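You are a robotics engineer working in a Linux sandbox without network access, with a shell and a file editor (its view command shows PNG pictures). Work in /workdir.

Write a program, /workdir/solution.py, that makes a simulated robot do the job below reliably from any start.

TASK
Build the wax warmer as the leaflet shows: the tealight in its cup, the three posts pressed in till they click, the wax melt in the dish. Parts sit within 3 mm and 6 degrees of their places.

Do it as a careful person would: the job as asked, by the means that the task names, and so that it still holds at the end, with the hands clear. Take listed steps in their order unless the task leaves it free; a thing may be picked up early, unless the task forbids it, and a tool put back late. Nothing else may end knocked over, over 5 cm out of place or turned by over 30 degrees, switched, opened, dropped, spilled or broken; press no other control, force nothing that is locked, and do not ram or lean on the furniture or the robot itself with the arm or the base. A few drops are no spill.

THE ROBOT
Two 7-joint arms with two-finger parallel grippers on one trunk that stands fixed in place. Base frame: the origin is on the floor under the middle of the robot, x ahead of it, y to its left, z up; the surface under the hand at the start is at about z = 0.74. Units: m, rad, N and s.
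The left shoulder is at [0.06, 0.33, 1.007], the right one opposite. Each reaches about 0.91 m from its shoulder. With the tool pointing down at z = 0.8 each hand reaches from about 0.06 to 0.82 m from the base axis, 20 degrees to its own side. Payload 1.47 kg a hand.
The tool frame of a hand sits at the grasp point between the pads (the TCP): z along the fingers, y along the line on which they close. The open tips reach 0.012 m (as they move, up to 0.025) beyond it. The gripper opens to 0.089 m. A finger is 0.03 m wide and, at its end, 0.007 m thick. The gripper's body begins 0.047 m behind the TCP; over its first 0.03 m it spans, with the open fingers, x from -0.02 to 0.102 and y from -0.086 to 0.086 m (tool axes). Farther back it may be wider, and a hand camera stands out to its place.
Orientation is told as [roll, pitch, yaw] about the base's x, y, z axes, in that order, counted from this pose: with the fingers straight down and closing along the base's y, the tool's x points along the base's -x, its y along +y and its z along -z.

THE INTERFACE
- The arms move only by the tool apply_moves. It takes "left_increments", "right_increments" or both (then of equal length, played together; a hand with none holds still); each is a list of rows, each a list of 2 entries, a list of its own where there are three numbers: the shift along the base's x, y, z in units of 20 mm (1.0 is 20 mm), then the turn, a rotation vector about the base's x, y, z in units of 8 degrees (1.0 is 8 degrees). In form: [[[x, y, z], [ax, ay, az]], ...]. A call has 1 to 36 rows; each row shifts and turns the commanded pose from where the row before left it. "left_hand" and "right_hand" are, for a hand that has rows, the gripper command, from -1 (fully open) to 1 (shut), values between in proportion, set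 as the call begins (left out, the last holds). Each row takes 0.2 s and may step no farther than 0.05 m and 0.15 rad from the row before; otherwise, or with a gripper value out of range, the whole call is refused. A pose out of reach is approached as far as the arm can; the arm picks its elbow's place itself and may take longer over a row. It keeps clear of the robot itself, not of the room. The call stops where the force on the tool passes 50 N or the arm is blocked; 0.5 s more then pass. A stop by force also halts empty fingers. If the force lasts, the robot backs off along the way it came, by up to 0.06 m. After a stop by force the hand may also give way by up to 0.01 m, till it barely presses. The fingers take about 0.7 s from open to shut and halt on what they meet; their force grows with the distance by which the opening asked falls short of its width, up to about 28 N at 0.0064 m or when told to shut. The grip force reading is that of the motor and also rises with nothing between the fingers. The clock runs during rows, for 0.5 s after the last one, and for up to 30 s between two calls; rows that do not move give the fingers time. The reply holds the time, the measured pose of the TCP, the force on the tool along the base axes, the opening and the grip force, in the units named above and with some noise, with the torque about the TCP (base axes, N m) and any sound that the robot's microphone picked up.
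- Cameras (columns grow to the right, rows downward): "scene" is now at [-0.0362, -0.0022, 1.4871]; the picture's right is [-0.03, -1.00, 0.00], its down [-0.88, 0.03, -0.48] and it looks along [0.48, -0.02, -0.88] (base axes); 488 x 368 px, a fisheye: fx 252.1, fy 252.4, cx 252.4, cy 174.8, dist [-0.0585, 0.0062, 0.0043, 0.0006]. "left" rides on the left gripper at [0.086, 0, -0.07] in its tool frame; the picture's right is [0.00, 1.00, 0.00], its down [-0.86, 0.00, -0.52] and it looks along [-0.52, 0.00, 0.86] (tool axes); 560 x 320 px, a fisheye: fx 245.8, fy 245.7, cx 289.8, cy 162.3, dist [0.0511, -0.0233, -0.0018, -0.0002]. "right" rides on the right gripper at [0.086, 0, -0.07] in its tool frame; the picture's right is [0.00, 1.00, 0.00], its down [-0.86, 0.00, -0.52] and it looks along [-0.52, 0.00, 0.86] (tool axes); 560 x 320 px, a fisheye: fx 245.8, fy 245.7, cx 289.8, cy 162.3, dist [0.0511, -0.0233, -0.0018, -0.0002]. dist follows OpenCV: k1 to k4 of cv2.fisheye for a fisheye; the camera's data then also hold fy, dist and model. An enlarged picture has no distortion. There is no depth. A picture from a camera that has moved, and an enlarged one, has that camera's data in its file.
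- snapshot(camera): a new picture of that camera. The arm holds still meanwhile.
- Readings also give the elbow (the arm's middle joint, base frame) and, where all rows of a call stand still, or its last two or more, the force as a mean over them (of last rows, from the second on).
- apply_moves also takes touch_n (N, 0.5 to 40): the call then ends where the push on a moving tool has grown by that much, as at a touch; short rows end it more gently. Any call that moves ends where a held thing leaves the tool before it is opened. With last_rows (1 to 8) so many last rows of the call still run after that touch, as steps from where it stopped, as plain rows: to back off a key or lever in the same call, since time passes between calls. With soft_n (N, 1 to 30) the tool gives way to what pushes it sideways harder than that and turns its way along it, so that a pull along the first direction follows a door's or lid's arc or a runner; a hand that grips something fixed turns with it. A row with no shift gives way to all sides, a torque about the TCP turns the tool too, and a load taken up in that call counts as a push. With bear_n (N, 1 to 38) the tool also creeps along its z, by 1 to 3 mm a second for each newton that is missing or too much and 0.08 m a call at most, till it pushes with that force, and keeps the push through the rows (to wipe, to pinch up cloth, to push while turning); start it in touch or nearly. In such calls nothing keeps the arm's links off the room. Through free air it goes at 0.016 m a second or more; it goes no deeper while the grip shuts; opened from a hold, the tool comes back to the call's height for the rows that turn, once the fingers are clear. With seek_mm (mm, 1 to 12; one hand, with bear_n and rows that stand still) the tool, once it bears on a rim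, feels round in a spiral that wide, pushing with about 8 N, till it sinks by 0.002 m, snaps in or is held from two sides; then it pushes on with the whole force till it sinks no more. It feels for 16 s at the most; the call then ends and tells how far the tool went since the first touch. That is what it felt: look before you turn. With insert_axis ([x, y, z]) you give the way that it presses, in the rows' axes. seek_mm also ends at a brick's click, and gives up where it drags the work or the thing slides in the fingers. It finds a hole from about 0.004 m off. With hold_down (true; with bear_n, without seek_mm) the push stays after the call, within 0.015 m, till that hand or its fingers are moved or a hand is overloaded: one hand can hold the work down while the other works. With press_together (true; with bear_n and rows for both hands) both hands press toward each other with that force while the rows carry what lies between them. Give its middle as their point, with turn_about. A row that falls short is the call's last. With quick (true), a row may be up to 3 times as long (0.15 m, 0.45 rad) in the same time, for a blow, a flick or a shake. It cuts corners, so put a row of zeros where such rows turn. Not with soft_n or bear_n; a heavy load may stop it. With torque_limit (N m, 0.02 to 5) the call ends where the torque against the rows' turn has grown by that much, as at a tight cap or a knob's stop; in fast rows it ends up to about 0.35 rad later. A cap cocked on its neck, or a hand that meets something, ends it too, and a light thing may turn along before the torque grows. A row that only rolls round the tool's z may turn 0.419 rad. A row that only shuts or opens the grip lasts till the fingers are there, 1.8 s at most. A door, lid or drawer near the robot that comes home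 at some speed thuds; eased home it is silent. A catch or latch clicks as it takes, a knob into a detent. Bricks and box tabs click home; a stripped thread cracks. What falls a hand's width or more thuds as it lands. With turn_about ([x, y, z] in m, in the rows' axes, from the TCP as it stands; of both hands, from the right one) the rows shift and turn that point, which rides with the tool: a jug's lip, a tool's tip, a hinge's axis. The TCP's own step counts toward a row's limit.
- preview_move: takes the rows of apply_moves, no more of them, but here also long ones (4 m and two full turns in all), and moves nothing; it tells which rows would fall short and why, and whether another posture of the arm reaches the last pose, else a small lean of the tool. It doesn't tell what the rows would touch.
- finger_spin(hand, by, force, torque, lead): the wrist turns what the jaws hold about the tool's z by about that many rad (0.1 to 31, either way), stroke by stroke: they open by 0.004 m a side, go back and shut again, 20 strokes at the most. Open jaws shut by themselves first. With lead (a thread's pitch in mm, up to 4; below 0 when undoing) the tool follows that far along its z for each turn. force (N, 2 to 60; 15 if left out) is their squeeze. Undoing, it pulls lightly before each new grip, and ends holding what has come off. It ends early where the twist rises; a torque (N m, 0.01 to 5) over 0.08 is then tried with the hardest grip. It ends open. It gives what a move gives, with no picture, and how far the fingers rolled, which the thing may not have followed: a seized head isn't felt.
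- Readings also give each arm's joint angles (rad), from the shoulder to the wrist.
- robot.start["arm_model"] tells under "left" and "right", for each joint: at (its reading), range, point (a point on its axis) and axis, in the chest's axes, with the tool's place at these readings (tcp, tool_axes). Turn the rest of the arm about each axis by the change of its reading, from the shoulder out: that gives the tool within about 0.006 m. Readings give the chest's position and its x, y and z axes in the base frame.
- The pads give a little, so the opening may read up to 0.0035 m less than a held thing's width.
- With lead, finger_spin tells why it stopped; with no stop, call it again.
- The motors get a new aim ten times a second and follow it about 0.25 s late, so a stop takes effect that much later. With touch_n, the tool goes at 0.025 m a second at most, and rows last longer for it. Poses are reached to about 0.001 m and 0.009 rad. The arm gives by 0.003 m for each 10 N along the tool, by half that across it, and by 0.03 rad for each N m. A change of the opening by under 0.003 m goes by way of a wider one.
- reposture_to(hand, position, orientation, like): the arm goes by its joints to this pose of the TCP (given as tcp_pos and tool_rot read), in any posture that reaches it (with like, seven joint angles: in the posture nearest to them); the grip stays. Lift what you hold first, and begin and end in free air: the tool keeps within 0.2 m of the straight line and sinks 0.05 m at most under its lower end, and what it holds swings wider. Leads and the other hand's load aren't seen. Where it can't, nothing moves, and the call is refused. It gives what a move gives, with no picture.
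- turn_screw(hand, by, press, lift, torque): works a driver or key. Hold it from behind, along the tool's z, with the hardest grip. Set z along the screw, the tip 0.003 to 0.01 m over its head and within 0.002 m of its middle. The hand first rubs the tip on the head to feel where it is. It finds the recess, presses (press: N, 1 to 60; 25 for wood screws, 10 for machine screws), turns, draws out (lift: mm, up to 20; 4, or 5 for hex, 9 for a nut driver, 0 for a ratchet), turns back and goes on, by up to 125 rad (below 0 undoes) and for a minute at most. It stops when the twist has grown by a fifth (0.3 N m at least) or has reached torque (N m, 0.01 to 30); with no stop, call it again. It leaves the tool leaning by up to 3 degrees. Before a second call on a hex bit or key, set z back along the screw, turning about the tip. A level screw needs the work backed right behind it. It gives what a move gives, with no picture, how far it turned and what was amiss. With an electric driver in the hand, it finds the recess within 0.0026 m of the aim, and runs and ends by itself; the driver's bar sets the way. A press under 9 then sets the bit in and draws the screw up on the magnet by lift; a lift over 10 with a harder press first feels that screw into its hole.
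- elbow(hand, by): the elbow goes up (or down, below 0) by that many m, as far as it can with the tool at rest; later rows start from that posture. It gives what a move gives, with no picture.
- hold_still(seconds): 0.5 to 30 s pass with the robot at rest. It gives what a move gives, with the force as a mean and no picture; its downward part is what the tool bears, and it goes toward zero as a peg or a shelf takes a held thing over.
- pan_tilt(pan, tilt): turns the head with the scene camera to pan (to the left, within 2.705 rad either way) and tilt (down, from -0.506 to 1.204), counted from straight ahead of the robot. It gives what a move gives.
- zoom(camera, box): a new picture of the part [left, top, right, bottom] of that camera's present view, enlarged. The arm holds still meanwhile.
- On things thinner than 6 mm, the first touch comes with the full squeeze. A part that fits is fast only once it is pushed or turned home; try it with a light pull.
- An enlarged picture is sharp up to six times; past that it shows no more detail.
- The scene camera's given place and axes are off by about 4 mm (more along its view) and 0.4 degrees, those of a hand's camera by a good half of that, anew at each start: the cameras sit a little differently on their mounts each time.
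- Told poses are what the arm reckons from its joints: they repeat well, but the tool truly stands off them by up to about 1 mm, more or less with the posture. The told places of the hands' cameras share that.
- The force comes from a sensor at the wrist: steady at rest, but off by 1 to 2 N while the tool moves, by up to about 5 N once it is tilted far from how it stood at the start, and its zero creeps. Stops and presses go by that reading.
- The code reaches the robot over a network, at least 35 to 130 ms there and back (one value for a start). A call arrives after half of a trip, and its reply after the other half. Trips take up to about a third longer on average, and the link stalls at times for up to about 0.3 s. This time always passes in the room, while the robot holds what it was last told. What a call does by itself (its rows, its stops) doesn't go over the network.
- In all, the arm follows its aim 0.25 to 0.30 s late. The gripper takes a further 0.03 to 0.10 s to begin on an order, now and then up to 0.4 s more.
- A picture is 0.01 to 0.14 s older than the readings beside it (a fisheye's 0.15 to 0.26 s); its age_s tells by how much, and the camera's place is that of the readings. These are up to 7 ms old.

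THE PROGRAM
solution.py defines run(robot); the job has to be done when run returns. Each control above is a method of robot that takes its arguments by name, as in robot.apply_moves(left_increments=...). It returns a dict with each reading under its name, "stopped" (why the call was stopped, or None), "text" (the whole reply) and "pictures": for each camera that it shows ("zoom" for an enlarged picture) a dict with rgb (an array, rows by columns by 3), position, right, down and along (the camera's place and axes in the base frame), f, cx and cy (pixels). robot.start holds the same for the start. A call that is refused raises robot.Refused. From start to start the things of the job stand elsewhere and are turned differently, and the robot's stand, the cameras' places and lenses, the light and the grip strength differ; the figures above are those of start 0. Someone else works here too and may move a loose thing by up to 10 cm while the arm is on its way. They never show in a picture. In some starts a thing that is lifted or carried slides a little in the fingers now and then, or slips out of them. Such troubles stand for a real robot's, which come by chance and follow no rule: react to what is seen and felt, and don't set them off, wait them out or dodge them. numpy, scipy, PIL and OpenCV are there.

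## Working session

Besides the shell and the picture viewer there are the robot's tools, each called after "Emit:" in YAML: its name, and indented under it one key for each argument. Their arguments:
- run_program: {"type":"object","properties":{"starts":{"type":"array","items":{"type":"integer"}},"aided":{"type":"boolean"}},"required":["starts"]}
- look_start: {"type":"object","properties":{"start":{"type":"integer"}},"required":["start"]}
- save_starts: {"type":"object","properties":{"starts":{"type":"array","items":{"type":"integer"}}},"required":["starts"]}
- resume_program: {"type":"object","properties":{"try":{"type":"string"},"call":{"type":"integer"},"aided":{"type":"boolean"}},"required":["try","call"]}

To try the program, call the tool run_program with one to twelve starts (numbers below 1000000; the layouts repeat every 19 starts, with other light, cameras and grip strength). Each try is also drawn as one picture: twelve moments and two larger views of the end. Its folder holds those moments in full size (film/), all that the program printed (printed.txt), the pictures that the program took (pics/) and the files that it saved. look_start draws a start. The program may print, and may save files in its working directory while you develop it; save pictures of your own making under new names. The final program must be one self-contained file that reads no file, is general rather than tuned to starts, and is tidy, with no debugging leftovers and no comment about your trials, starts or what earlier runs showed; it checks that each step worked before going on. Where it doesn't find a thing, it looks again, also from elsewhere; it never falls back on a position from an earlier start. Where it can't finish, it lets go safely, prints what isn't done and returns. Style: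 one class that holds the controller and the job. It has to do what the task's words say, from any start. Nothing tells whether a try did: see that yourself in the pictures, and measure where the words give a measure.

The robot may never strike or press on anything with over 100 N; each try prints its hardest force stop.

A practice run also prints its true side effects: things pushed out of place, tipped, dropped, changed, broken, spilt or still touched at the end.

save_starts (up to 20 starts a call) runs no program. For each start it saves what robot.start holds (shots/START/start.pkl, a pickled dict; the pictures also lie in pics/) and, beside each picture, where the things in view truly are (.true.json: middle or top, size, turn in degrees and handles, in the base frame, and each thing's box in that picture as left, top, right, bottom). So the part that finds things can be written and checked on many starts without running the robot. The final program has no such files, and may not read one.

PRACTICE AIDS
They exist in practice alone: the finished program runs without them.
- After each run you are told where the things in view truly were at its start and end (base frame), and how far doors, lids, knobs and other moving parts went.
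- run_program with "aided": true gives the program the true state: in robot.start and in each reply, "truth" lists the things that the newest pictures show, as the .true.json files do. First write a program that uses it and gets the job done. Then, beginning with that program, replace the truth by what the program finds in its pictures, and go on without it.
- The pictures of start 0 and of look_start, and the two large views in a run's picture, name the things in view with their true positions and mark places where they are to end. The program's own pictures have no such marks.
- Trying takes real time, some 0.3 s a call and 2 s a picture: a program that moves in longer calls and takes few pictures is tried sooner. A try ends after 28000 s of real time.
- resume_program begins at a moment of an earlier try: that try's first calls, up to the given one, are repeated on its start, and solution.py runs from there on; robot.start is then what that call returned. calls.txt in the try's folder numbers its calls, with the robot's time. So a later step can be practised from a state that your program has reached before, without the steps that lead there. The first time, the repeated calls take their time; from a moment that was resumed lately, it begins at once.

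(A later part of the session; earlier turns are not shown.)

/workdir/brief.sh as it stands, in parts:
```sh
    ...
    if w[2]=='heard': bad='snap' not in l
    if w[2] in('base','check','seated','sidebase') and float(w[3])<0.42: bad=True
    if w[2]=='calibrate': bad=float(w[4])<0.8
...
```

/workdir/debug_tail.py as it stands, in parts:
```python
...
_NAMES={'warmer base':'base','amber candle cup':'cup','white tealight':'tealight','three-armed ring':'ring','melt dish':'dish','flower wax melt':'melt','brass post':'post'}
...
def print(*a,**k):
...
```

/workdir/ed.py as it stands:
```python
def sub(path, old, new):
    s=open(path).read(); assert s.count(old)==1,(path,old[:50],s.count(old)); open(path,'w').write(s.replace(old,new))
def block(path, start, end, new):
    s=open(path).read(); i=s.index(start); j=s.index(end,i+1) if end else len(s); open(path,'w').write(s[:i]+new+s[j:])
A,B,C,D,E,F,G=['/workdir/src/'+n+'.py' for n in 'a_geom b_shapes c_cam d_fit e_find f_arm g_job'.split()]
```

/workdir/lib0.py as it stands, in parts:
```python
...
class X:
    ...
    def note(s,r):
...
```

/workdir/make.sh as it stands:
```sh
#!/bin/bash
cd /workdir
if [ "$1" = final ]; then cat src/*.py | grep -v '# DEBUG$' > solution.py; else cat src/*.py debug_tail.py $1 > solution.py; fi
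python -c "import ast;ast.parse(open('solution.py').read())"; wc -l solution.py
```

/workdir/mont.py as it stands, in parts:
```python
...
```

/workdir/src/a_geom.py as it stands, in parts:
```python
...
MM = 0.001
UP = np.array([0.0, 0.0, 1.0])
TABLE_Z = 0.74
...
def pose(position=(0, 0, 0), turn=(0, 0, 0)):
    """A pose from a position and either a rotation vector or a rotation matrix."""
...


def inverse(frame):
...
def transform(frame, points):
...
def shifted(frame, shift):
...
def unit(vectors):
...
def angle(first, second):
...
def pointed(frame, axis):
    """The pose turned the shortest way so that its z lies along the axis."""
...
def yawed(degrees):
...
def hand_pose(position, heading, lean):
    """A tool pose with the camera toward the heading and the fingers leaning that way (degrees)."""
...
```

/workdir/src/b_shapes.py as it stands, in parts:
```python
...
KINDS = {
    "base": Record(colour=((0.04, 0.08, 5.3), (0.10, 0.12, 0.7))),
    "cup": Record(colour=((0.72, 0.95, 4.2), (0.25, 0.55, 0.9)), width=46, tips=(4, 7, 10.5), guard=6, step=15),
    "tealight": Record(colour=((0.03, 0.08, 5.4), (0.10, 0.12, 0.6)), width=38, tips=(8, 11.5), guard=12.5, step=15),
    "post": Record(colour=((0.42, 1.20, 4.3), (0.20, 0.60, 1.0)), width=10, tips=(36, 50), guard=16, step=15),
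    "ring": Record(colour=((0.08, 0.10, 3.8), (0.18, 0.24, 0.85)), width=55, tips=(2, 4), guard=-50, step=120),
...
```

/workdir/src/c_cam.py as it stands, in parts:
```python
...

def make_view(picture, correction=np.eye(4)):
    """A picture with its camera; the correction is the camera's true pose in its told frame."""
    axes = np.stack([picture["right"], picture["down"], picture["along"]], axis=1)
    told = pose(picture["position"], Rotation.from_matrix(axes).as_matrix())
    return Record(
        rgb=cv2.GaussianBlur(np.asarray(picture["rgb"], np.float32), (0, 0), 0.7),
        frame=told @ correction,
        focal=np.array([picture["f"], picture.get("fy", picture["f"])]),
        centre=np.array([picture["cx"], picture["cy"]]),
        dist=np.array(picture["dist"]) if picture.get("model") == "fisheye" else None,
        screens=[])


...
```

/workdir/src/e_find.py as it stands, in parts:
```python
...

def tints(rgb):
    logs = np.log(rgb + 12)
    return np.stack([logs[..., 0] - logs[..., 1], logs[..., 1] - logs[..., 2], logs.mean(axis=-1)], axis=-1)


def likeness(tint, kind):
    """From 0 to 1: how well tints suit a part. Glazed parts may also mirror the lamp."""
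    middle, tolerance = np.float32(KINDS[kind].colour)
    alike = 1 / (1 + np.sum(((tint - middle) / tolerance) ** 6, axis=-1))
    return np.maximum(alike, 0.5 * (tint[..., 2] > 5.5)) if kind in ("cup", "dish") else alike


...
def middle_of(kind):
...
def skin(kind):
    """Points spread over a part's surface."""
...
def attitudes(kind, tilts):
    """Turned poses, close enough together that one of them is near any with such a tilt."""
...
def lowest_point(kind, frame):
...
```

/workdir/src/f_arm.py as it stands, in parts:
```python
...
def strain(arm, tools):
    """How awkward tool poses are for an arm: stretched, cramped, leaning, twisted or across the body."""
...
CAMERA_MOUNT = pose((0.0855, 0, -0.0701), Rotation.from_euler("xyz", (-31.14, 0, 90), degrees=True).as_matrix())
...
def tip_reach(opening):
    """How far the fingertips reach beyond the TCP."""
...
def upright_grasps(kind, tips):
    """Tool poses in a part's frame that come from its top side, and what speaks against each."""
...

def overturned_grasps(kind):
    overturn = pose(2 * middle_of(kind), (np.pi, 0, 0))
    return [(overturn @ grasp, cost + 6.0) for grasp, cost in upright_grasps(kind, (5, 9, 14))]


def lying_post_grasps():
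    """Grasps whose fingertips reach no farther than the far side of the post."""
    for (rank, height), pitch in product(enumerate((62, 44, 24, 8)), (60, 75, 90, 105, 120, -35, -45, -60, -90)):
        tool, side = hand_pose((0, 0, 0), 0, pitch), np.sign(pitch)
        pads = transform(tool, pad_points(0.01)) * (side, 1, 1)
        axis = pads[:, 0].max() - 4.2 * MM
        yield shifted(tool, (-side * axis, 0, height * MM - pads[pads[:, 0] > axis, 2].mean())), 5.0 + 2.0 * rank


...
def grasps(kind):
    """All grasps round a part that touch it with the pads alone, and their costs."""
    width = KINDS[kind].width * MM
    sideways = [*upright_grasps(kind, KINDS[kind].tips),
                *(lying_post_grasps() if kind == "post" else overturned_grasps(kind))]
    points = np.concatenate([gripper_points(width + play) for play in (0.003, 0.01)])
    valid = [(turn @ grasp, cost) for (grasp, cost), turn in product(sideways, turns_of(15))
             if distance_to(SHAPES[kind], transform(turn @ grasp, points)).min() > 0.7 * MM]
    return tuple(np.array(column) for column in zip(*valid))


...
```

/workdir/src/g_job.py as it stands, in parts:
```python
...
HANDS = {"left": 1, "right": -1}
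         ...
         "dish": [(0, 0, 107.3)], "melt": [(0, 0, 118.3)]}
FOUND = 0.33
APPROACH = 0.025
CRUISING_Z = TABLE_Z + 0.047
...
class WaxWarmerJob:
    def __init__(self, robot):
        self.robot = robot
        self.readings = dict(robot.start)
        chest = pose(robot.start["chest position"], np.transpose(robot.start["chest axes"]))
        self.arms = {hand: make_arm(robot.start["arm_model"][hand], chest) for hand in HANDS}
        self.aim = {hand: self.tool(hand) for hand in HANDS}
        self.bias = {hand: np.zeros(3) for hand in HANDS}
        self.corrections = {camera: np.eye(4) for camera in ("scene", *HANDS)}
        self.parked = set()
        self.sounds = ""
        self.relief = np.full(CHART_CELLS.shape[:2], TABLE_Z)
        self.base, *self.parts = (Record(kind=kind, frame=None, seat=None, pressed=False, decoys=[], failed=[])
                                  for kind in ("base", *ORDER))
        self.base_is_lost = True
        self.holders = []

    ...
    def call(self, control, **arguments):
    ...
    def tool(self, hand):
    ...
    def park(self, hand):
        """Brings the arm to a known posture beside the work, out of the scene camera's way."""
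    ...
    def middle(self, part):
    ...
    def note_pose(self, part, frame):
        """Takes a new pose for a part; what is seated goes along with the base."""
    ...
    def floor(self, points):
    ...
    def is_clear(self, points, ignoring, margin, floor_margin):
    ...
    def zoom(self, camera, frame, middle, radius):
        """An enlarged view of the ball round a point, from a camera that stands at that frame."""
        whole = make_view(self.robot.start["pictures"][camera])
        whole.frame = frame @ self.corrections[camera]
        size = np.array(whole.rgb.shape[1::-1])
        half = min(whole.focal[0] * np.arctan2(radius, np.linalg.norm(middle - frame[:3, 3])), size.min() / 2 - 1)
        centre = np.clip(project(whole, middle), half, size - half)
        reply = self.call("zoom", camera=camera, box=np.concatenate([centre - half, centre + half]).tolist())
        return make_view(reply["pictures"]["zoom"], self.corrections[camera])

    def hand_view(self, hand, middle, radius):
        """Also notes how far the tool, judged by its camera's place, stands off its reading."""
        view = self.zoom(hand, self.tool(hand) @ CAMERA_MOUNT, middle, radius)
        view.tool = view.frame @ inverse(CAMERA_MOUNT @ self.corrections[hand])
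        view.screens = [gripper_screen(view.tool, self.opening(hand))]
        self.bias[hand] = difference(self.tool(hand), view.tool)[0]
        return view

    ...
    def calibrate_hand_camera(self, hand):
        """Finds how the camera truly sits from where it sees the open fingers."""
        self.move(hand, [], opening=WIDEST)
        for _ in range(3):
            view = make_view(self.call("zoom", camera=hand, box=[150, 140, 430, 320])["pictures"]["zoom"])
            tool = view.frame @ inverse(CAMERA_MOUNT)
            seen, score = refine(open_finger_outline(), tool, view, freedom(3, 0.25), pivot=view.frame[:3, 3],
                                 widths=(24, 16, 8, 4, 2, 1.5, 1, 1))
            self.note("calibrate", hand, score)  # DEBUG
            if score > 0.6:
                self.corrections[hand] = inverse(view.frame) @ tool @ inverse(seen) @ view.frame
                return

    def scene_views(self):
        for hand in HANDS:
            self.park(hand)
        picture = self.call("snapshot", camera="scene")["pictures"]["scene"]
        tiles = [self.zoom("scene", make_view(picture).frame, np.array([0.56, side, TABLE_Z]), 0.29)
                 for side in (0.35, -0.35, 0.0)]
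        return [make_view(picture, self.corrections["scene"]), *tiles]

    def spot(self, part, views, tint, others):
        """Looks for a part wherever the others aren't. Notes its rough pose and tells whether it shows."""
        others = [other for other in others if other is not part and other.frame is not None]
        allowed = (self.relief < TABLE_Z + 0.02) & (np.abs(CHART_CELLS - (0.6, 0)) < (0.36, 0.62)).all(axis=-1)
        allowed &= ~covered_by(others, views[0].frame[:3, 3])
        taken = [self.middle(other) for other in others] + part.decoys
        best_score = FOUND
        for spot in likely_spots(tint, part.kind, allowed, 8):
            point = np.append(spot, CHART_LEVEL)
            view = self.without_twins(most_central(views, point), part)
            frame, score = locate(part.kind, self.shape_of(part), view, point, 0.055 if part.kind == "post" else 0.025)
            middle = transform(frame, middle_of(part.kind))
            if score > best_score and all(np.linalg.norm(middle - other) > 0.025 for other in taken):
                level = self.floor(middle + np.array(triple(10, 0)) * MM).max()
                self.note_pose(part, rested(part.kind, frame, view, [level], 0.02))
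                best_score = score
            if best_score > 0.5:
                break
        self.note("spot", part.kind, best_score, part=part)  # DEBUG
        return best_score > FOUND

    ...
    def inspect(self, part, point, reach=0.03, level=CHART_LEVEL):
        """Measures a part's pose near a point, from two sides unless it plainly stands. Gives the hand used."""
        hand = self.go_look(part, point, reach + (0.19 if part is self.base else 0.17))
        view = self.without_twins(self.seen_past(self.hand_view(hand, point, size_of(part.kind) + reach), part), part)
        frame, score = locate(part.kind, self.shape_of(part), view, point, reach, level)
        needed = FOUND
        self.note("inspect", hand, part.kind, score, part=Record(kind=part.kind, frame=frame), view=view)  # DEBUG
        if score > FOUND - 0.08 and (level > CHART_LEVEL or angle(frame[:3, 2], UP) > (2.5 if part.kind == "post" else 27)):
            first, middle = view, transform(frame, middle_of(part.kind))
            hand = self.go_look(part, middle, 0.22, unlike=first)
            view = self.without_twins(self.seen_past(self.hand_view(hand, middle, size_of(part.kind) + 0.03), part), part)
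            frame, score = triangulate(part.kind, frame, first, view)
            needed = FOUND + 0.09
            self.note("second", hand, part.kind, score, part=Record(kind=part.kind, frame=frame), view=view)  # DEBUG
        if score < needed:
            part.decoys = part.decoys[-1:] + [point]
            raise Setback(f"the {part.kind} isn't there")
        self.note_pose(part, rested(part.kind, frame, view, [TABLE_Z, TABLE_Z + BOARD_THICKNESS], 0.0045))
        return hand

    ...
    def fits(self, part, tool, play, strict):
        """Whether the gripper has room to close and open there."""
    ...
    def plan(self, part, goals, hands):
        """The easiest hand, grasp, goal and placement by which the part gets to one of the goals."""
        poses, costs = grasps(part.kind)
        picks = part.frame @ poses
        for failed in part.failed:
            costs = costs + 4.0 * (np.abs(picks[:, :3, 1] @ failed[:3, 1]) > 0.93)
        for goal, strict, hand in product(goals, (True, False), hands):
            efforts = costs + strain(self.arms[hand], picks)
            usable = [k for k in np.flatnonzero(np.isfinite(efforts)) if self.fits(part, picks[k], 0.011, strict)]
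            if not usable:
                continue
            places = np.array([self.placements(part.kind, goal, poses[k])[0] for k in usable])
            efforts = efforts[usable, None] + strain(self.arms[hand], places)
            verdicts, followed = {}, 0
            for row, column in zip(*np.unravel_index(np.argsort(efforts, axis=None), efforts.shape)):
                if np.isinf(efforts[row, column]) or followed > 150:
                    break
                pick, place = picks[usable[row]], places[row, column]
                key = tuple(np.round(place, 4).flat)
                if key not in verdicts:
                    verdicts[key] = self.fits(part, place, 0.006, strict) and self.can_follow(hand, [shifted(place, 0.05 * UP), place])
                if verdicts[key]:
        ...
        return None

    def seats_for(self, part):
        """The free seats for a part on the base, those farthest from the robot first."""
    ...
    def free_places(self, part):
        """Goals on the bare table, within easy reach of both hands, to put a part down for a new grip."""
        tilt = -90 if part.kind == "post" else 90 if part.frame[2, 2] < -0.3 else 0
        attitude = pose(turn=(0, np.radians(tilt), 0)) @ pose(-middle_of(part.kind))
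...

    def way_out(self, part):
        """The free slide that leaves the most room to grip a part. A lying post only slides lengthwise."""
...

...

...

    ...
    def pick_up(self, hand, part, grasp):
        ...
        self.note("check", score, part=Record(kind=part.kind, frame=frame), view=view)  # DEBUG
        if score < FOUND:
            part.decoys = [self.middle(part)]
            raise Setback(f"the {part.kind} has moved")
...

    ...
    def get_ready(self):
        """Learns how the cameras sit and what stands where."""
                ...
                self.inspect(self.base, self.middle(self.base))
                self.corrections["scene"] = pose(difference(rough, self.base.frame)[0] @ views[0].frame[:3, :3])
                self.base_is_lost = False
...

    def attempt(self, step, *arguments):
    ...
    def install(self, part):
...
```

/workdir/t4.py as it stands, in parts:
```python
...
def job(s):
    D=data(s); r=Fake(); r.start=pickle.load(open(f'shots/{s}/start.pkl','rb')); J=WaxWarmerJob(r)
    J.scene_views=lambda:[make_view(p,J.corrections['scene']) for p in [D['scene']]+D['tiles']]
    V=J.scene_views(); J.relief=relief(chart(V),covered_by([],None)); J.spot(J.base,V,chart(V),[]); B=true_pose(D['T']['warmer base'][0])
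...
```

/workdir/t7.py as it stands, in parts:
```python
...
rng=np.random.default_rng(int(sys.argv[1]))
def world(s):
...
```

Emit:
resume_program:
  try: "025_start67"
  call: 295
  aided: true

```text
start 67: the program ran to its end; ended at 754 s after 93 calls; force stops 0; side effects: none; picture: runs/026_start67/film.png
truly, at the start (base frame, m): warmer base middle [0.702, -0.071, 0.76], turned -17.0 degrees; amber candle cup middle [0.523, -0.046, 0.747], turned -129.0 degrees; white tealight middle [0.629, -0.302, 0.761], turned 71.0 degrees; three-armed ring middle [0.593, 0.167, 0.754], turned 178.0 degrees; melt dish middle [0.761, -0.362, 0.761], turned -80.0 degrees; flower wax melt middle [0.673, -0.417, 0.749], turned -88.0 degrees; brass post middle [0.737, 0.215, 0.794], turned 90.0 degrees; brass post middle [0.737, 0.155, 0.794], turned 90.0 degrees; brass post middle [0.737, 0.095, 0.794], turned 90.0 degrees; dish board middle [0.675, -0.285, 0.744], turned -90.0 degrees; teal t-shirt middle [0.673, 0.484, 0.79], its own corners (two of the hem, then the upper outer ends) [[0.773, 0.441, 0.746], [0.74, 0.459, 0.745], [0.77, 0.524, 0.775], [0.77, 0.509, 0.748]], the middle of its top edge [0.615, 0.506, 0.822], 12% lying open; washing basket middle [0.67, 0.49, 0.782], turned -90.0 degrees; folded teal t-shirt middle [0.729, -0.629, 0.769], turned -89.0 degrees; folded teal t-shirt middle [0.746, -0.624, 0.749], turned -91.0 degrees
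truly, at the end (base frame, m): warmer base middle [0.702, -0.071, 0.76], turned -17.0 degrees; amber candle cup middle [0.702, -0.071, 0.773], turned -65.0 degrees; white tealight middle [0.701, -0.071, 0.782], turned 61.0 degrees; three-armed ring middle [0.705, -0.061, 0.849], turned -17.0 degrees; melt dish middle [0.702, -0.071, 0.859], turned 3.0 degrees; flower wax melt middle [0.701, -0.072, 0.867], turned 13.0 degrees; brass post middle [0.715, -0.029, 0.812], turned 73.0 degrees; brass post middle [0.732, -0.104, 0.812], turned 72.0 degrees; brass post middle [0.659, -0.081, 0.812], turned 73.0 degrees; teal t-shirt middle [0.673, 0.484, 0.79], its own corners (two of the hem, then the upper outer ends) [[0.773, 0.441, 0.746], [0.74, 0.459, 0.745], [0.77, 0.524, 0.775], [0.77, 0.509, 0.748]], the middle of its top edge [0.615, 0.506, 0.822], 12% lying open; washing basket middle [0.67, 0.49, 0.782], turned -90.0 degrees; dish board middle [0.675, -0.285, 0.744], turned -90.0 degrees; folded teal t-shirt middle [0.729, -0.629, 0.769], turned -89.0 degrees
The wax warmer is built.
```

```bash
cd /workdir; grep -v " side \|sidebase\| base \|calib" runs/026*/log.txt | cut -c1-130 | head -40
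```

```text
616s c4 RESUME ['cup', 'tealight', 'post', 'post', 'post', 'ring']
637s c21 spot dish 0.57 | err [0.6 1.1 0.4] tilt 1.2 0
638s c21 spot melt 0.76 | err [-0.6  2.4  0.5] tilt 2.2 0 yaw -2.1
647s c27 inspect right dish 0.71 | err [-0.2  0.5  0.1] tilt 0.2 0 v002
649s c27 plan right True 1 1.2 lean 15 15 cost 0.0
653s c30 check 0.72 | err [-0.2  0.4  0.2] tilt 0.3 0 v003
656s c32 grip 0.058 27.8 [-0.  -0.6 -0.7] [0.1, 0.1, 0.2]
670s c40 held 0.68 1.19 0,0,0 [ 0.  -0.1  0.6] | err [ 0.  -0.4  0.5] tilt 0.1 0 v005
676s c42 down True gap 0.0 short -0.0 [0.0, -0.1, 3.0]
682s c48 seated 0.71 [ 0.8  0.4 -1. ] 0.4 | err [ 0.3 -0.7 -0.4] tilt 0.5 0 v008
692s c56 inspect right melt 0.7 | err [-0.6 -0.   0.7] tilt 0.7 0 yaw -0.4 v009
692s c56 plan right True 1 1.0 lean 14 15 cost 0.0
695s c59 check 0.009691092473951597 | err [67.7 30.   0.3] tilt 0.7 0 yaw -0.4 v010
697s c61 SETBACK the melt has moved
703s c67 spot melt 0.75 | err [0.6 2.3 0.5] tilt 1.9 0 yaw -2.5
706s c69 inspect right melt 0.71 | err [-0.2 -0.3  0.5] tilt 0.7 0 yaw -0.1 v011
706s c69 plan right True 1 1.7 lean 15 15 cost 0.0
709s c72 check 0.68 | err [0.  0.2 0.6] tilt 0.6 0 yaw -0.1 v012
712s c74 grip 0.0328 27.6 [-0.3  0.1 -0.1] [-0.1, -0.4, 0.0]
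725s c82 held 0.77 1.34 0,0,0 [ 0.  -0.   0.1] | err [-0.5  0.1  0.5] tilt 0.4 0 yaw -0.5 v014
729s c84 down True gap 7.8 short -0.6 [0.4, -0.4, 0.1]
736s c90 seated 0.74 [-0.6 -0.4  0. ] 0.5 | err [-0.  -0.5  0.8] tilt 0.5 0 yaw -0.2 v017
740s c93 VERDICT OK cu 0.0,-0,0 te 1.0,0,0 ri -0.6,0,0 di 0.0,0,0 me 1.4,0,0 po -0.0,0,0 po 0.6,0,0 po 0.1,0,0 t 753.9
```

```bash
cd /workdir && cat > h_flip.py <<'E'
KS=('cup','tealight','dish','melt')
_plan=WaxWarmerJob.plan; _fp=WaxWarmerJob.free_places
def _goals(self,part,tilts):
    out=[]
    for tilt in tilts:
        a=pose(turn=(0,np.radians(tilt),0))@pose(-middle_of(part.kind)); a=shifted(a,-UP*lowest_point(part.kind,a))
        spots=[np.append(transform(g.frame,middle_of(part.kind))[:2],TABLE_Z) for g in _fp(self,part)[:3]]
        out+=[Record(seat=None,frame=pose(s)@yawed(t)@a) for t in (0,50,-50) for s in spots[:2]]
    return out
def _plan2(self,part,goals,hands):
    t=getattr(self,'_tilts',None)
    return _plan(self,part,_goals(self,part,t) if t and goals[0].seat is not None else goals,hands)
WaxWarmerJob.plan=_plan2
def _tilt(self,part):
    for h in HANDS: self.park(h)
    T=[t for t in self.call('snapshot',camera='scene')['truth'] if _NAMES.get(t['name'])==part.kind]
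    self.note('STATE',part.kind,[(t['centre'],t['tilt']) for t in T]); return T[0]['tilt'] if T else -1
def _build(self):
    self.get_ready()
    for part in self.parts:
        if part.kind not in KS: continue
        for tilts in ((-105,105,-95,95,-90,90),(180,150,-150)):
            self._tilts=tilts; self.attempt(self.bring,part)
            if _tilt(self,part)>130: break
        self.note('NOW RECOVER'); self._tilts=None
        if part.kind in('cup','tealight'): self.note('INSTALLED',self.install(part))
        else:
            self._tilts=(0,)
            for _ in range(4):
                self.attempt(self.bring,part)
                if 0<=_tilt(self,part)<10: break
WaxWarmerJob.build=_build
E
./make.sh h_flip.py
```

```text
1545 solution.py
```

Emit:
run_program:
  starts: [76,79]
  aided: true

```text
start 76: the program ran to its end; ended at 1168 s after 482 calls; force stops 0; side effects: none; picture: runs/027_start76/film.png
truly, at the start (base frame, m): warmer base middle [0.655, -0.103, 0.76], turned -94.0 degrees; amber candle cup middle [0.505, -0.095, 0.747], turned -131.0 degrees; white tealight middle [0.765, -0.175, 0.752], turned -157.0 degrees; three-armed ring middle [0.471, 0.113, 0.745], turned -80.0 degrees; melt dish middle [0.728, -0.25, 0.761], turned 161.0 degrees; flower wax melt middle [0.533, -0.288, 0.749], turned -140.0 degrees; brass post middle [0.737, 0.165, 0.794], turned 90.0 degrees; brass post middle [0.737, 0.105, 0.794], turned 90.0 degrees; brass post middle [0.737, 0.045, 0.794], turned 90.0 degrees; post board middle [0.675, 0.105, 0.754], turned -90.0 degrees; teal t-shirt middle [0.673, 0.434, 0.79], its own corners (two of the hem, then the upper outer ends) [[0.772, 0.391, 0.746], [0.74, 0.41, 0.745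], [0.77, 0.474, 0.775], [0.77, 0.459, 0.748]], the middle of its top edge [0.615, 0.456, 0.822], 12% lying open
truly, at the end (base frame, m): warmer base middle [0.655, -0.103, 0.76], turned -94.0 degrees; amber candle cup middle [0.655, -0.103, 0.773], turned -33.0 degrees; white tealight middle [0.655, -0.103, 0.782], turned -120.0 degrees; three-armed ring middle [0.471, 0.113, 0.745], turned -80.0 degrees; melt dish middle [0.501, 0.001, 0.752], turned -159.0 degrees; flower wax melt middle [0.5, -0.12, 0.749], turned -120.0 degrees; brass post middle [0.737, 0.165, 0.794], turned 90.0 degrees; brass post middle [0.737, 0.105, 0.794], turned 90.0 degrees; brass post middle [0.737, 0.045, 0.794], turned 90.0 degrees; teal t-shirt middle [0.673, 0.434, 0.79], its own corners (two of the hem, then the upper outer ends) [[0.772, 0.391, 0.746], [0.74, 0.41, 0.745], [0.77, 0.474, 0.775], [0.77, 0.459, 0.748]], the middle of its top edge [0.615, 0.456, 0.822], 12% lying open; washing basket middle [0.67, 0.44, 0.782], turned -90.0 degrees; dish board middle [0.675, -0.335, 0.744], turned -90.0 degrees

start 79: the program ran to its end; ended at 827 s after 333 calls; force stops 0; side effects: none; picture: runs/027_start79/film.png
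truly, at the start (base frame, m): warmer base middle [0.621, 0.005, 0.76], turned -98.0 degrees; amber candle cup middle [0.464, -0.068, 0.747], turned -118.0 degrees; white tealight middle [0.603, -0.116, 0.752], turned -108.0 degrees; three-armed ring middle [0.517, 0.185, 0.752], turned 32.0 degrees; melt dish middle [0.704, -0.319, 0.761], turned -57.0 degrees; flower wax melt middle [0.684, -0.233, 0.758], turned -168.0 degrees; brass post middle [0.687, 0.265, 0.794], turned 90.0 degrees; brass post middle [0.687, 0.205, 0.794], turned 90.0 degrees; brass post middle [0.687, 0.145, 0.794], turned 90.0 degrees; dish board middle [0.64, -0.246, 0.744], turned -92.0 degrees; post board middle [0.625, 0.205, 0.754], turned -90.0 degrees; folded teal t-shirt middle [0.679, -0.579, 0.769], turned -89.0 degrees; folded teal t-shirt middle [0.696, -0.574, 0.749], turned -91.0 degrees; wax warmer leaflet middle [0.898, 0.031, 0.873], turned -88.0 degrees
truly, at the end (base frame, m): warmer base middle [0.621, 0.005, 0.76], turned -98.0 degrees; amber candle cup middle [0.621, 0.005, 0.773], turned -109.0 degrees; white tealight middle [0.621, 0.004, 0.782], turned -73.0 degrees; three-armed ring middle [0.517, 0.185, 0.752], turned 32.0 degrees; melt dish middle [0.461, -0.12, 0.752], turned 179.0 degrees; flower wax melt middle [0.461, 0.001, 0.749], turned -120.0 degrees; brass post middle [0.687, 0.265, 0.794], turned 90.0 degrees; brass post middle [0.687, 0.205, 0.794], turned 90.0 degrees; brass post middle [0.687, 0.145, 0.794], turned 90.0 degrees; teal t-shirt middle [0.623, 0.534, 0.79], its own corners (two of the hem, then the upper outer ends) [[0.722, 0.491, 0.746], [0.69, 0.51, 0.745], [0.72, 0.574, 0.775], [0.72, 0.559, 0.748]], the middle of its top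 edge [0.564, 0.556, 0.822], 12% lying open; washing basket middle [0.62, 0.54, 0.782], turned -90.0 degrees; folded teal t-shirt middle [0.679, -0.579, 0.769], turned -89.0 degrees; dish board middle [0.64, -0.246, 0.744], turned -92.0 degrees; folded teal t-shirt middle [0.696, -0.574, 0.749], turned -91.0 degrees; post board middle [0.625, 0.205, 0.754], turned -90.0 degrees
```

```bash
cd /workdir; ./brief.sh runs/027_* | cut -c1-120 | awk '/^==/{n=0} n++<60'
```

```text
== runs/027_start76 1335s c482
175s c25 plan right False 1 8.7 lean 40 50 cost 0.0
202s c37 sidebase 0.0 [0. 0. 0.]
217s c45 STATE cup [([0.42, -0.04, 0.763], 90)]
227s c49 spot cup 0.4 | err [ 4.8 -1.7 -13. ] tilt 6.6 90
238s c53 second right cup 0.66 | err [-0.5 -0.1 -1. ] tilt 90.0 90 v007
239s c53 plan left False 4 22.0 lean 50 40 cost 6.0
260s c67 sidebase 0.0 [0. 0. 0.]
262s c67 held 0.19 0.68 2,0,-16 [ 2.5 1.3 -3.8] | err [ 0.6 -0.8 -2.3] tilt 163.8 178 v009
271s c73 sidebase 0.0 [0. 0. 0.]
273s c73 held 0.61 0.48 -4,0,12 [-0.5 -0.9 5.6] | err [-1.9 -2.9 2.9] tilt 167.3 165 v011
280s c79 sidebase 0.0 [0. 0. 0.]
282s c79 held 0.62 0.62 0,0,0 [ 0.4 0.1 -0.3] | err [-1.5 -3.4 2.9] tilt 179.3 178 v013
287s c81 down False gap 0.0 short 2.8 [-0.1, -0.2, 1.0]
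294s c85 sidebase 0.0 [0. 0. 0.]
295s c85 held 0.64 0.64 0,0,0 [ 0.2 0.1 -0.1] | err [-2.1 -3.3 2.5] tilt 179.5 178 v015
300s c87 down False gap 0.0 short 2.7 [-0.2, -0.4, 0.9]
306s c91 sidebase 0.0 [0. 0. 0.]
307s c91 held 0.64 0.64 0,0,0 [ 0.1 0. -0.1] | err [-2.1 -3.2 1.8] tilt 179.8 179 v017
312s c93 down True gap 0.0 short 2.3 [-0.2, -0.4, 1.0]
320s c99 STATE cup []
320s c99 NOW RECOVER
335s c107 second right cup 0.51 | at [ 0.502 -0.117 0.747] 179.8 v020
343s c107 plan right False 1 14.1 lean 40 50 cost 6.0
384s c130 spot cup 0.41 | err [ 7.4 -1.3 -9.3] tilt 17.5 90
394s c134 second right cup 0.71 | err [-0.2 -0.5 -0.7] tilt 90.1 90 v025
404s c137 press [0.045 0. 0. ] 0 [-0.4, 0.0, 0.0]
429s c149 second right cup 0.49 | err [-0.4 -1.1 0. ] tilt 179.6 180 v027
439s c149 plan right False 5 18.4 lean 40 50 cost 8.0
460s c161 sidebase 0.0 [0. 0. 0.]
481s c172 spot cup 0.43 | err [ 7.1 -2.6 -8.1] tilt 21.3 90
491s c176 second right cup 0.73 | err [-0.7 -0.8 -1.3] tilt 90.2 90 v032
502s c179 press [0.045 0. 0. ] 0 [-0.8, 0.3, 0.0]
527s c191 second right cup 0.52 | err [-0.8 -0.4 -0.1] tilt 179.7 180 v034
534s c191 plan right False 2 14.4 lean 40 50 cost 6.0
578s c214 spot cup 0.4 | err [ 7.6 -1.4 -9.4] tilt 17.3 90
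590s c218 second right cup 0.71 | err [-0.7 -0.1 -1. ] tilt 90.1 90 v039
590s c218 plan left True 1 18.5 lean 40 50 cost 0.0
640s c242 INSTALLED True
731s c270 STATE tealight [([0.5, 0.0, 0.753], 0)]
813s c279 check 0.35 | err [-0.1 -0.5 -1.4] tilt 0.4 0 v051
827s c288 sidebase 0.0 [0. 0. 0.]
842s c296 STATE tealight [([0.501, -0.119, 0.753], 0)]
842s c296 NOW RECOVER
859s c305 check 0.36 | err [-0.7 -0.9 -1.2] tilt 0.4 0 v055
887s c323 INSTALLED True
917s c331 plan right True 1 12.8 lean 40 55 cost 0.0
959s c351 STATE dish [([0.537, -0.045, 0.752], 0)]
1058s c369 sidebase 0.0 [0. 0. 0.]
1077s c377 STATE dish [([0.501, -0.159, 0.752], 0)]
1077s c377 NOW RECOVER
1110s c395 sidebase 0.05903784298150525 [10.8 -7.5 -0. ]
1125s c403 STATE dish [([0.501, 0.001, 0.752], 0)]
1201s c421 sidebase 0.0 [0. 0. 0.]
1214s c429 STATE melt [([0.501, -0.119, 0.749], 0)]
1289s c447 sidebase 0.0 [0. 0. 0.]
1300s c455 STATE melt [([0.5, 0.242, 0.749], 0)]
1300s c455 NOW RECOVER
1324s c473 sidebase 0.0 [0. 0. 0.]
1334s c481 STATE melt [([0.5, -0.12, 0.749], 0)]
== runs/027_start79 1142s c333
161s c26 plan right False 1 8.6 lean 40 50 cost 0.0
175s c29 check 0.01538704799313901 | err [-37.6 -49.4 0.7] tilt 0.4 0 v003
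176s c31 SETBACK the cup has moved
180s c34 STATE cup [([0.507, -0.016, 0.747], 0)]
324s c52 sidebase 0.0 [0. 0. 0.]
331s c54 down False gap 0.0 short 4.7 [0.1, 0.5, 0.2]
337s c58 sidebase 0.0 [0. 0. 0.]
339s c58 held 0.73 1.32 2,0,0 [-0.1 -0.1 -5. ] | err [ 0.1 -0.1 0.2] tilt 0.2 0 v008
350s c66 STATE cup [([0.46, -0.119, 0.747], 0)]
350s c66 NOW RECOVER
396s c94 INSTALLED True
533s c122 STATE tealight [([0.501, -0.079, 0.753], 0)]
619s c140 sidebase 0.0 [0. 0. 0.]
634s c148 STATE tealight [([0.461, 0.04, 0.753], 0)]
634s c148 NOW RECOVER
691s c175 INSTALLED True
721s c183 plan right True 1 11.9 lean 40 55 cost 0.0
773s c203 STATE dish [([0.531, -0.115, 0.752], 0)]
860s c221 sidebase 0.0 [0. 0. 0.]
876s c229 STATE dish [([0.46, 0.001, 0.752], 0)]
876s c229 NOW RECOVER
902s c247 sidebase 0.0 [0. 0. 0.]
918s c255 STATE dish [([0.461, -0.12, 0.752], 0)]
992s c272 sidebase 0.0 [0. 0. 0.]
1003s c280 STATE melt [([0.461, 0.001, 0.749], 0)]
1090s c298 sidebase 0.0 [0. 0. 0.]
1105s c306 STATE melt [([0.461, -0.24, 0.749], 0)]
1105s c306 NOW RECOVER
1130s c324 sidebase 0.0 [0. 0. 0.]
1142s c332 STATE melt [([0.461, 0.001, 0.749], 0)]
1142s c333 VERDICT FAIL cu 0.0,-0,0 te 1.0,0,0 ri 196.9,-97,17 di 203.0,-107,0 me 160.0,-118,0 po 224.2,-18,0 po 166.6,-
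```

```bash
cd /workdir && python mont.py pics/m.png 3 0.6 runs/027_start76/v05[015]*
```

```text
(no output)
```

View /workdir/pics/m.png

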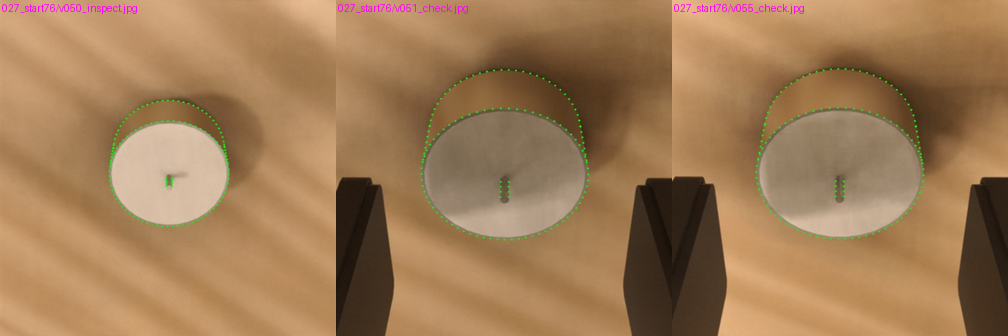

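```bash
cd /workdir && cat > t10.py <<'E'
from dev import *
R={}
for d in sorted(glob.glob('runs/02*')):
    s=d.split('start')[1]
    if s in R: continue
    Z=sorted(glob.glob(d+'/pics/0*_zoom.png'))
    if len(Z)<6: continue
    row=[]
    for f in (Z[4],d+'/pics/000_left.png',d+'/pics/000_right.png'):
        t=tints(cv2.blur(np.float32(cv2.imread(f)[...,::-1]),(5,5))).reshape(-1,3)
        w=t[(t[:,0]>0.05)&(t[:,0]<0.4)&(t[:,1]>0.2)&(t[:,1]<0.6)&(t[:,2]>4.5)]
        row.append(np.median(w,0))
    R[s]=np.concatenate(row)
A=np.array(list(R.values())); print(len(A)); print(A.mean(0)); print(A.std(0)); print(A.min(0)); print(A.max(0)); print(R['76']); print(np.round(np.corrcoef(A.T)[[0,1]],1))
E
python t10.py; python mont.py pics/m.png 6 0.35 runs/02[45]_start{37,41,44,59,64,72}/pics/00[47]_zoom.png 2>&1 | tail -1
```

```text
29
[0.1671 0.2961 5.1833 0.1782 0.3033 5.1378 0.1741 0.3095 5.0739]
[0.0204 0.0223 0.0608 0.0198 0.0149 0.0767 0.0231 0.0192 0.0432]
[0.1262 0.2515 5.0567 0.1379 0.2746 5.007  0.1381 0.276  4.9778]
[0.1969 0.3434 5.2896 0.2235 0.3415 5.3265 0.2382 0.3659 5.1769]
[0.1918 0.3055 5.1934 0.1882 0.2956 5.2577 0.2382 0.3144 5.0957]
[[ 1.   0.7  0.2  0.1  0.3 -0.4  0.3  0.3  0.3]
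 [ 0.7  1.  -0.1  0.1  0.4 -0.4  0.2  0.3  0.2]]
FileNotFoundError: [Errno 2] No such file or directory: 'runs/02[45]_start44/pics/00[47]_zoom.png'
```

```bash
cd /workdir && cat > t10.py <<'E'
from dev import *
W=np.array([0.173,0.303])
def cast(f):
    h=tints(cv2.blur(np.float32(cv2.imread(f)[...,::-1]),(5,5)))[::3,::3,:2]-W; m=np.all(np.abs(h)<0.11,-1)
    return np.median(h[m],0) if m.mean()>0.15 else np.full(2,np.nan)
out=[]; seen=set()
for d in sorted(glob.glob('runs/02*'))[::-1][:22]:
    s=d.split('start')[1]
    if s in seen or '026' in d: continue
    seen.add(s); C={'scene':[],'right':[]}
    for l in sorted(glob.glob(d+'/pics/*_zoom.png'))[2:24]:
        p=json.load(open(l[:-3]+'json'))['position']
        if p[2]>1.4: C['scene'].append(cast(l))
        elif p[1]<-0.08: C['right'].append(cast(l))
    if not C['right']: continue
    out.append(np.concatenate([cast(d+'/pics/000_scene.png'),np.nanmedian(C['scene'],0),cast(d+'/pics/000_right.png'),np.nanmedian(C['right'],0),np.nanstd(C['right'],0)]))
A=np.array(out); print(np.round(A[:12]*100).astype(int)); print(np.nanstd(A[:,2:4]-A[:,:2],0),np.nanstd(A[:,2:4],0),np.nanstd(A[:,6:8]-A[:,4:6],0),np.nanstd(A[:,6:8],0),np.nanmean(A,0))
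E
python t10.py
```

```text
[[ 3  2  2  1  6  0  6 -1  1  1]
 [-2  0 -2  0  1  1  4  3  2  2]
 [ 0  0  0  2  2  2  1 -2  0  0]
 [-2 -1 -3 -2 -3 -3 -3 -4  1  1]
 [-2 -2 -1 -1  0  0  2  0  1  2]
 [ 1 -1  1  0 -1  1  0  0  1  1]
 [ 0 -4  0 -4  1  0  1 -2  3  4]
 [ 2  4  1  4  0  1  3  4  3  3]
 [-3 -1 -3 -2 -3  0 -2 -1  1  1]
 [-2 -2 -3 -3 -4 -3  5  6  0  0]
 [ 1  3  0  3  1  2  1  1  1  2]
 [ 2  3  1  3  2  3  2  3  1  2]]
[0.0023 0.008 ] [0.0199 0.0215] [0.0237 0.0282] [0.0262 0.026 ] [-0.0006  0.     -0.003   0.0018  0.002   0.0027  0.0158  0.0077  0.0139  0.0177]
```

```bash
cd /workdir && python - <<'E'
from ed import *
sub(C,'''def make_view(picture, correction=np.eye(4)):
    """A picture with its camera; the correction is the camera's true pose in its told frame."""
''','''WOOD_HUE = (0.173, 0.303)


def tints(rgb):
    logs = np.log(rgb + 12)
    return np.stack([logs[..., 0] - logs[..., 1], logs[..., 1] - logs[..., 2], logs.mean(axis=-1)], axis=-1)


def make_camera(picture):
    """A camera's true pose in its told frame, and the gains that take its colour cast off the wooden table."""
    casts = tints(cv2.blur(np.asarray(picture["rgb"], np.float32), (5, 5)))[..., :2] - WOOD_HUE
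    wooden = np.all(np.abs(casts) < 0.11, axis=-1)
    red, yellow = np.median(casts[wooden], axis=0) if wooden.mean() > 0.1 else (0, 0)
    return Record(correction=np.eye(4), gains=np.exp(np.float32([-red, 0, yellow])))


def make_view(picture, camera):
''')
sub(C,'''np.asarray(picture["rgb"], np.float32), (0, 0), 0.7),
        frame=told @ correction,''','''np.asarray(picture["rgb"], np.float32) * camera.gains, (0, 0), 0.7),
        frame=told @ camera.correction,''')
block(E,'def tints(rgb)','def likeness','')
sub(G,'''self.corrections = {camera: np.eye(4) for camera in ("scene", *HANDS)}''','''self.cameras = {name: make_camera(robot.start["pictures"][name]) for name in ("scene", *HANDS)}''')
sub(G,'''        whole = make_view(self.robot.start["pictures"][camera])
        whole.frame = frame @ self.corrections[camera]
''','''        whole = make_view(self.robot.start["pictures"][camera], self.cameras[camera])
        whole.frame = frame
''')
sub(G,'''make_view(reply["pictures"]["zoom"], self.corrections[camera])''','''make_view(reply["pictures"]["zoom"], self.cameras[camera])''')
sub(G,'''        view = self.zoom(hand, self.tool(hand) @ CAMERA_MOUNT, middle, radius)
        view.tool = view.frame @ inverse(CAMERA_MOUNT @ self.corrections[hand])
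''','''        mount = CAMERA_MOUNT @ self.cameras[hand].correction
        view = self.zoom(hand, self.tool(hand) @ mount, middle, radius)
        view.tool = view.frame @ inverse(mount)
''')
sub(G,'''            view = make_view(self.call("zoom", camera=hand, box=[150, 140, 430, 320])["pictures"]["zoom"])
''','''            reply = self.call("zoom", camera=hand, box=[150, 140, 430, 320])
            view = make_view(reply["pictures"]["zoom"], self.cameras[hand])
''')
sub(G,"self.corrections[hand] = inverse(view.frame)","self.cameras[hand].correction = inverse(view.frame)")
block(G,'''        picture = self.call("snapshot", camera="scene")''','    def spot(','''        whole = make_view(self.call("snapshot", camera="scene")["pictures"]["scene"], self.cameras["scene"])
        middles = [np.array([0.56, side, TABLE_Z]) for side in (0.35, -0.35, 0.0)]
        return [whole] + [self.zoom("scene", whole.frame, middle, 0.29) for middle in middles]

''')
sub(G,'''self.corrections["scene"] = pose(''','''self.cameras["scene"].correction = pose(''')
sub(G,'''        if score < FOUND:
            part.decoys = [self.middle(part)]''','''        if score < LIKELY:
            part.decoys = [self.middle(part)]''')
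sub(G,"FOUND = 0.33\n","LIKELY, FOUND, CERTAIN = 0.25, 0.33, 0.42  # scores of a fit\n")
sub(G,"score > FOUND - 0.08","score > LIKELY")
sub(G,"needed = FOUND + 0.09","needed = CERTAIN")
block(F,'def overturned_grasps','def lying_post_grasps','''def fallen_grasps(kind):
    """Grasps for a round part that lies on its top or on its side."""
    for grasp, cost in upright_grasps(kind, (5, 9, 14)):
        yield pose(2 * middle_of(kind), (np.pi, 0, 0)) @ grasp, cost + 4.0
    for pitch in (70, 90, 110, -70, -90):
        yield hand_pose(middle_of(kind), 0, pitch) @ pose(UP * (0.006 - tip_reach(KINDS[kind].width * MM))), 4.0


''')
sub(F,"else overturned_grasps(kind)","else fallen_grasps(kind)")
block(G,'''        tilt = -90 if part.kind''','    def way_out','''        tilts = [-90] if part.kind == "post" else [90, 103] if part.frame[2, 2] < -0.4 else [0, 20, 40]
        stances = [pose(turn=(0, np.radians(tilt), 0)) @ pose(-middle_of(part.kind)) for tilt in tilts]
        spots = np.array(list(product(np.arange(0.34, 0.7, 0.04), np.arange(-0.32, 0.33, 0.04), [TABLE_Z])))
        spots = sorted((spot for spot in spots if self.is_clear(spot + skin("base") + 0.003 * UP, None, 0.015, 0.0)),
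                       key=lambda spot: np.hypot(spot[0] - 0.52, spot[1] / 2))
        return [Record(seat=None, frame=pose(spot - UP * lowest_point(part.kind, stance)) @ yawed(turn) @ stance)
                for turn, stance, spot in product((0, 50, -50, 100, -100), stances, spots[:6:2])]

''')
sub(G,'''        for goal, strict, hand in product(goals, (True, False), hands):
            efforts = costs + strain(self.arms[hand], picks)
            usable = [k for k in np.flatnonzero(np.isfinite(efforts)) if self.fits(part, picks[k], 0.011, strict)]
''','''        has_room = cache(lambda k, strict: self.fits(part, picks[k], 0.011, strict))
        for goal, strict, hand in product(goals, (True, False), hands):
            efforts = costs + strain(self.arms[hand], picks)
            usable = [k for k in np.flatnonzero(np.isfinite(efforts)) if has_room(k, strict)]
''')
s=open('t4.py').read().replace("J.corrections['scene'])","J.cameras['scene'])").replace("J.corrections['scene']","J.cameras['scene'].correction"); open('t4.py','w').write(s)
E
cat > t11.py <<'E'
from t7 import *
for s in map(int,sys.argv[2:]):
  for idx in (0,1,6,7):
    J=world(s); out=[]; t=time.time()
    for p in J.parts[:idx]: p.seat=J.seats_for(p)[0].seat
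    J.note_pose(J.base,J.base.frame); part=J.parts[idx]; n=0; home=part.frame[:3,3]
    while n<6:
        c=J.base.frame[:3,3]+(home-J.base.frame[:3,3])*rng.uniform(0,1)+rng.normal(0,0.05,3); tilt=(90,180)[n%2]
        fr=pose(c)@yawed(rng.uniform(0,360))@next(attitudes(part.kind,[tilt])); fl=J.floor(transform(fr,skin(part.kind))).max()
        fr=shifted(fr,UP*(fl-lowest_point(part.kind,fr)))
        if fl>0.752 or c[0]>0.82 or not J.is_clear(transform(fr,skin(part.kind))+MM*UP,part,0,0): continue
        n+=1; part.frame=fr; res=f'{tilt}'
        for k in range(6):
            pl=J.plan(part,J.seats_for(part),list(HANDS))
            if pl: res+='S'; break
            pl=J.plan(part,J.free_places(part),list(HANDS))
            if not pl: res+='d'; part.frame=shifted(part.frame,J.way_out(part)); continue
            f=pl.goal.frame; a=angle(f[:3,2],UP); res+=f'>{a:.0f}'
            f=pointed(f@pose(middle_of(part.kind)),UP if a<50 else unit(f[:3,2]*(1,1,0)))@pose(-middle_of(part.kind))
            part.frame=shifted(f,UP*(TABLE_Z-lowest_point(part.kind,f)))
        out.append(res)
    print(s,part.kind,*out,f'{time.time()-t:.0f}s',flush=True)
E
(python t11.py 1 0 > o1 2>&1 & python t4.py 18 3 9 11 > o2 2>&1; python t11.py 2 12 >> o2 2>&1; wait; cat o1 o2)
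```

```text
0 cup 90S 180>103S 90>40S 180>103S 90S 180>103S 28s
0 tealight 90>40S 180>103>20S 90>40S 180>103>20S 90d>40S 180>103>40S 14s
0 dish 90>40S 180>103>40S 90S 180>103>40S 90>40S 180>103>40S 23s
0 melt 90>40S 180>103>40S 90dd>40S 180>103>40S 90>40S 180>103>40S 17s
18 0.63 6|cup MISS|te 0.70 -1,-1,1 t2|po 0.61 1,2,-0 t0|po 0.60 -0,3,-0 t2|po 0.60 2,3,-0 t3|ri 0.71 -2,-0,0 t0|di 0.62 -2,-2,1 t2|me 0.82 -0,-2,0 t1 19s
3 0.61 5|cu 0.59 -4,-0,1 t2|te 0.60 -2,-2,1 t2|po 0.60 2,3,-0 t1|po 0.60 2,3,-0 t0|po 0.63 3,5,-0 t0|ri 0.65 -1,2,1 t-0|di 0.62 -0,-4,1 t2|me 0.83 1,-4,0 t1 9s
9 0.59 7|cu 0.54 -0,-1,0 t2|te 0.57 -0,-1,-1 t1|po 0.60 1,2,-0 t1|po 0.60 1,3,-0 t0|po 0.59 1,2,-0 t1|ri 0.69 -2,1,-1 t0|di 0.59 -2,-1,0 t1|me 0.75 -2,-1,0 t1 14s
11 0.63 3|cu 0.56 -2,1,2 t4|te 0.66 -0,0,1 t2|po 0.65 -0,1,-0 t1|po 0.61 0,0,-0 t1|po 0.63 -0,1,-0 t1|ri 0.74 -0,-1,0 t1|di 0.64 1,0,0 t0|me 0.78 2,0,0 t2 8s
12 cup 90>40S 180>103S 90S 180>103S 90S 180>103S 19s
12 tealight 90>20S 180>103>40S 90>20S 180>103>40S 90>20S 180>103>40S 18s
12 dish 90>40S 180>103>40S 90S 180>103>40S 90S 180>90>40S 15s
12 melt 90>40S 180>103>40S 90d>40S 180>103>40S 90d>40S 180>103>40S 19s
```

```bash
cd /workdir && python - <<'E'
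from ed import *
sub('h_flip.py',"((-105,105,-95,95,-90,90),(180,150,-150))","(((-112,112),(-112,112)) if part.kind=='dish' else ((-79,),(-140,-160),(-140,-160)))")
sub('h_flip.py',"a=shifted(a,-UP*lowest_point(part.kind,a))","a=shifted(a,UP*(0.04*(abs(tilt)==112)-lowest_point(part.kind,a)))")
sub('h_flip.py',"KS=('cup','tealight','dish','melt')","KS=('tealight','dish','melt')")
sub('h_flip.py',"in('cup','tealight'): self","in('cup',): self")
E
./make.sh h_flip.py; sed -i "s/if w\[2\] in('base','check','seated','sidebase') and/if w[2] in('base','check','seated') and/" brief.sh
```

```text
1559 solution.py
```

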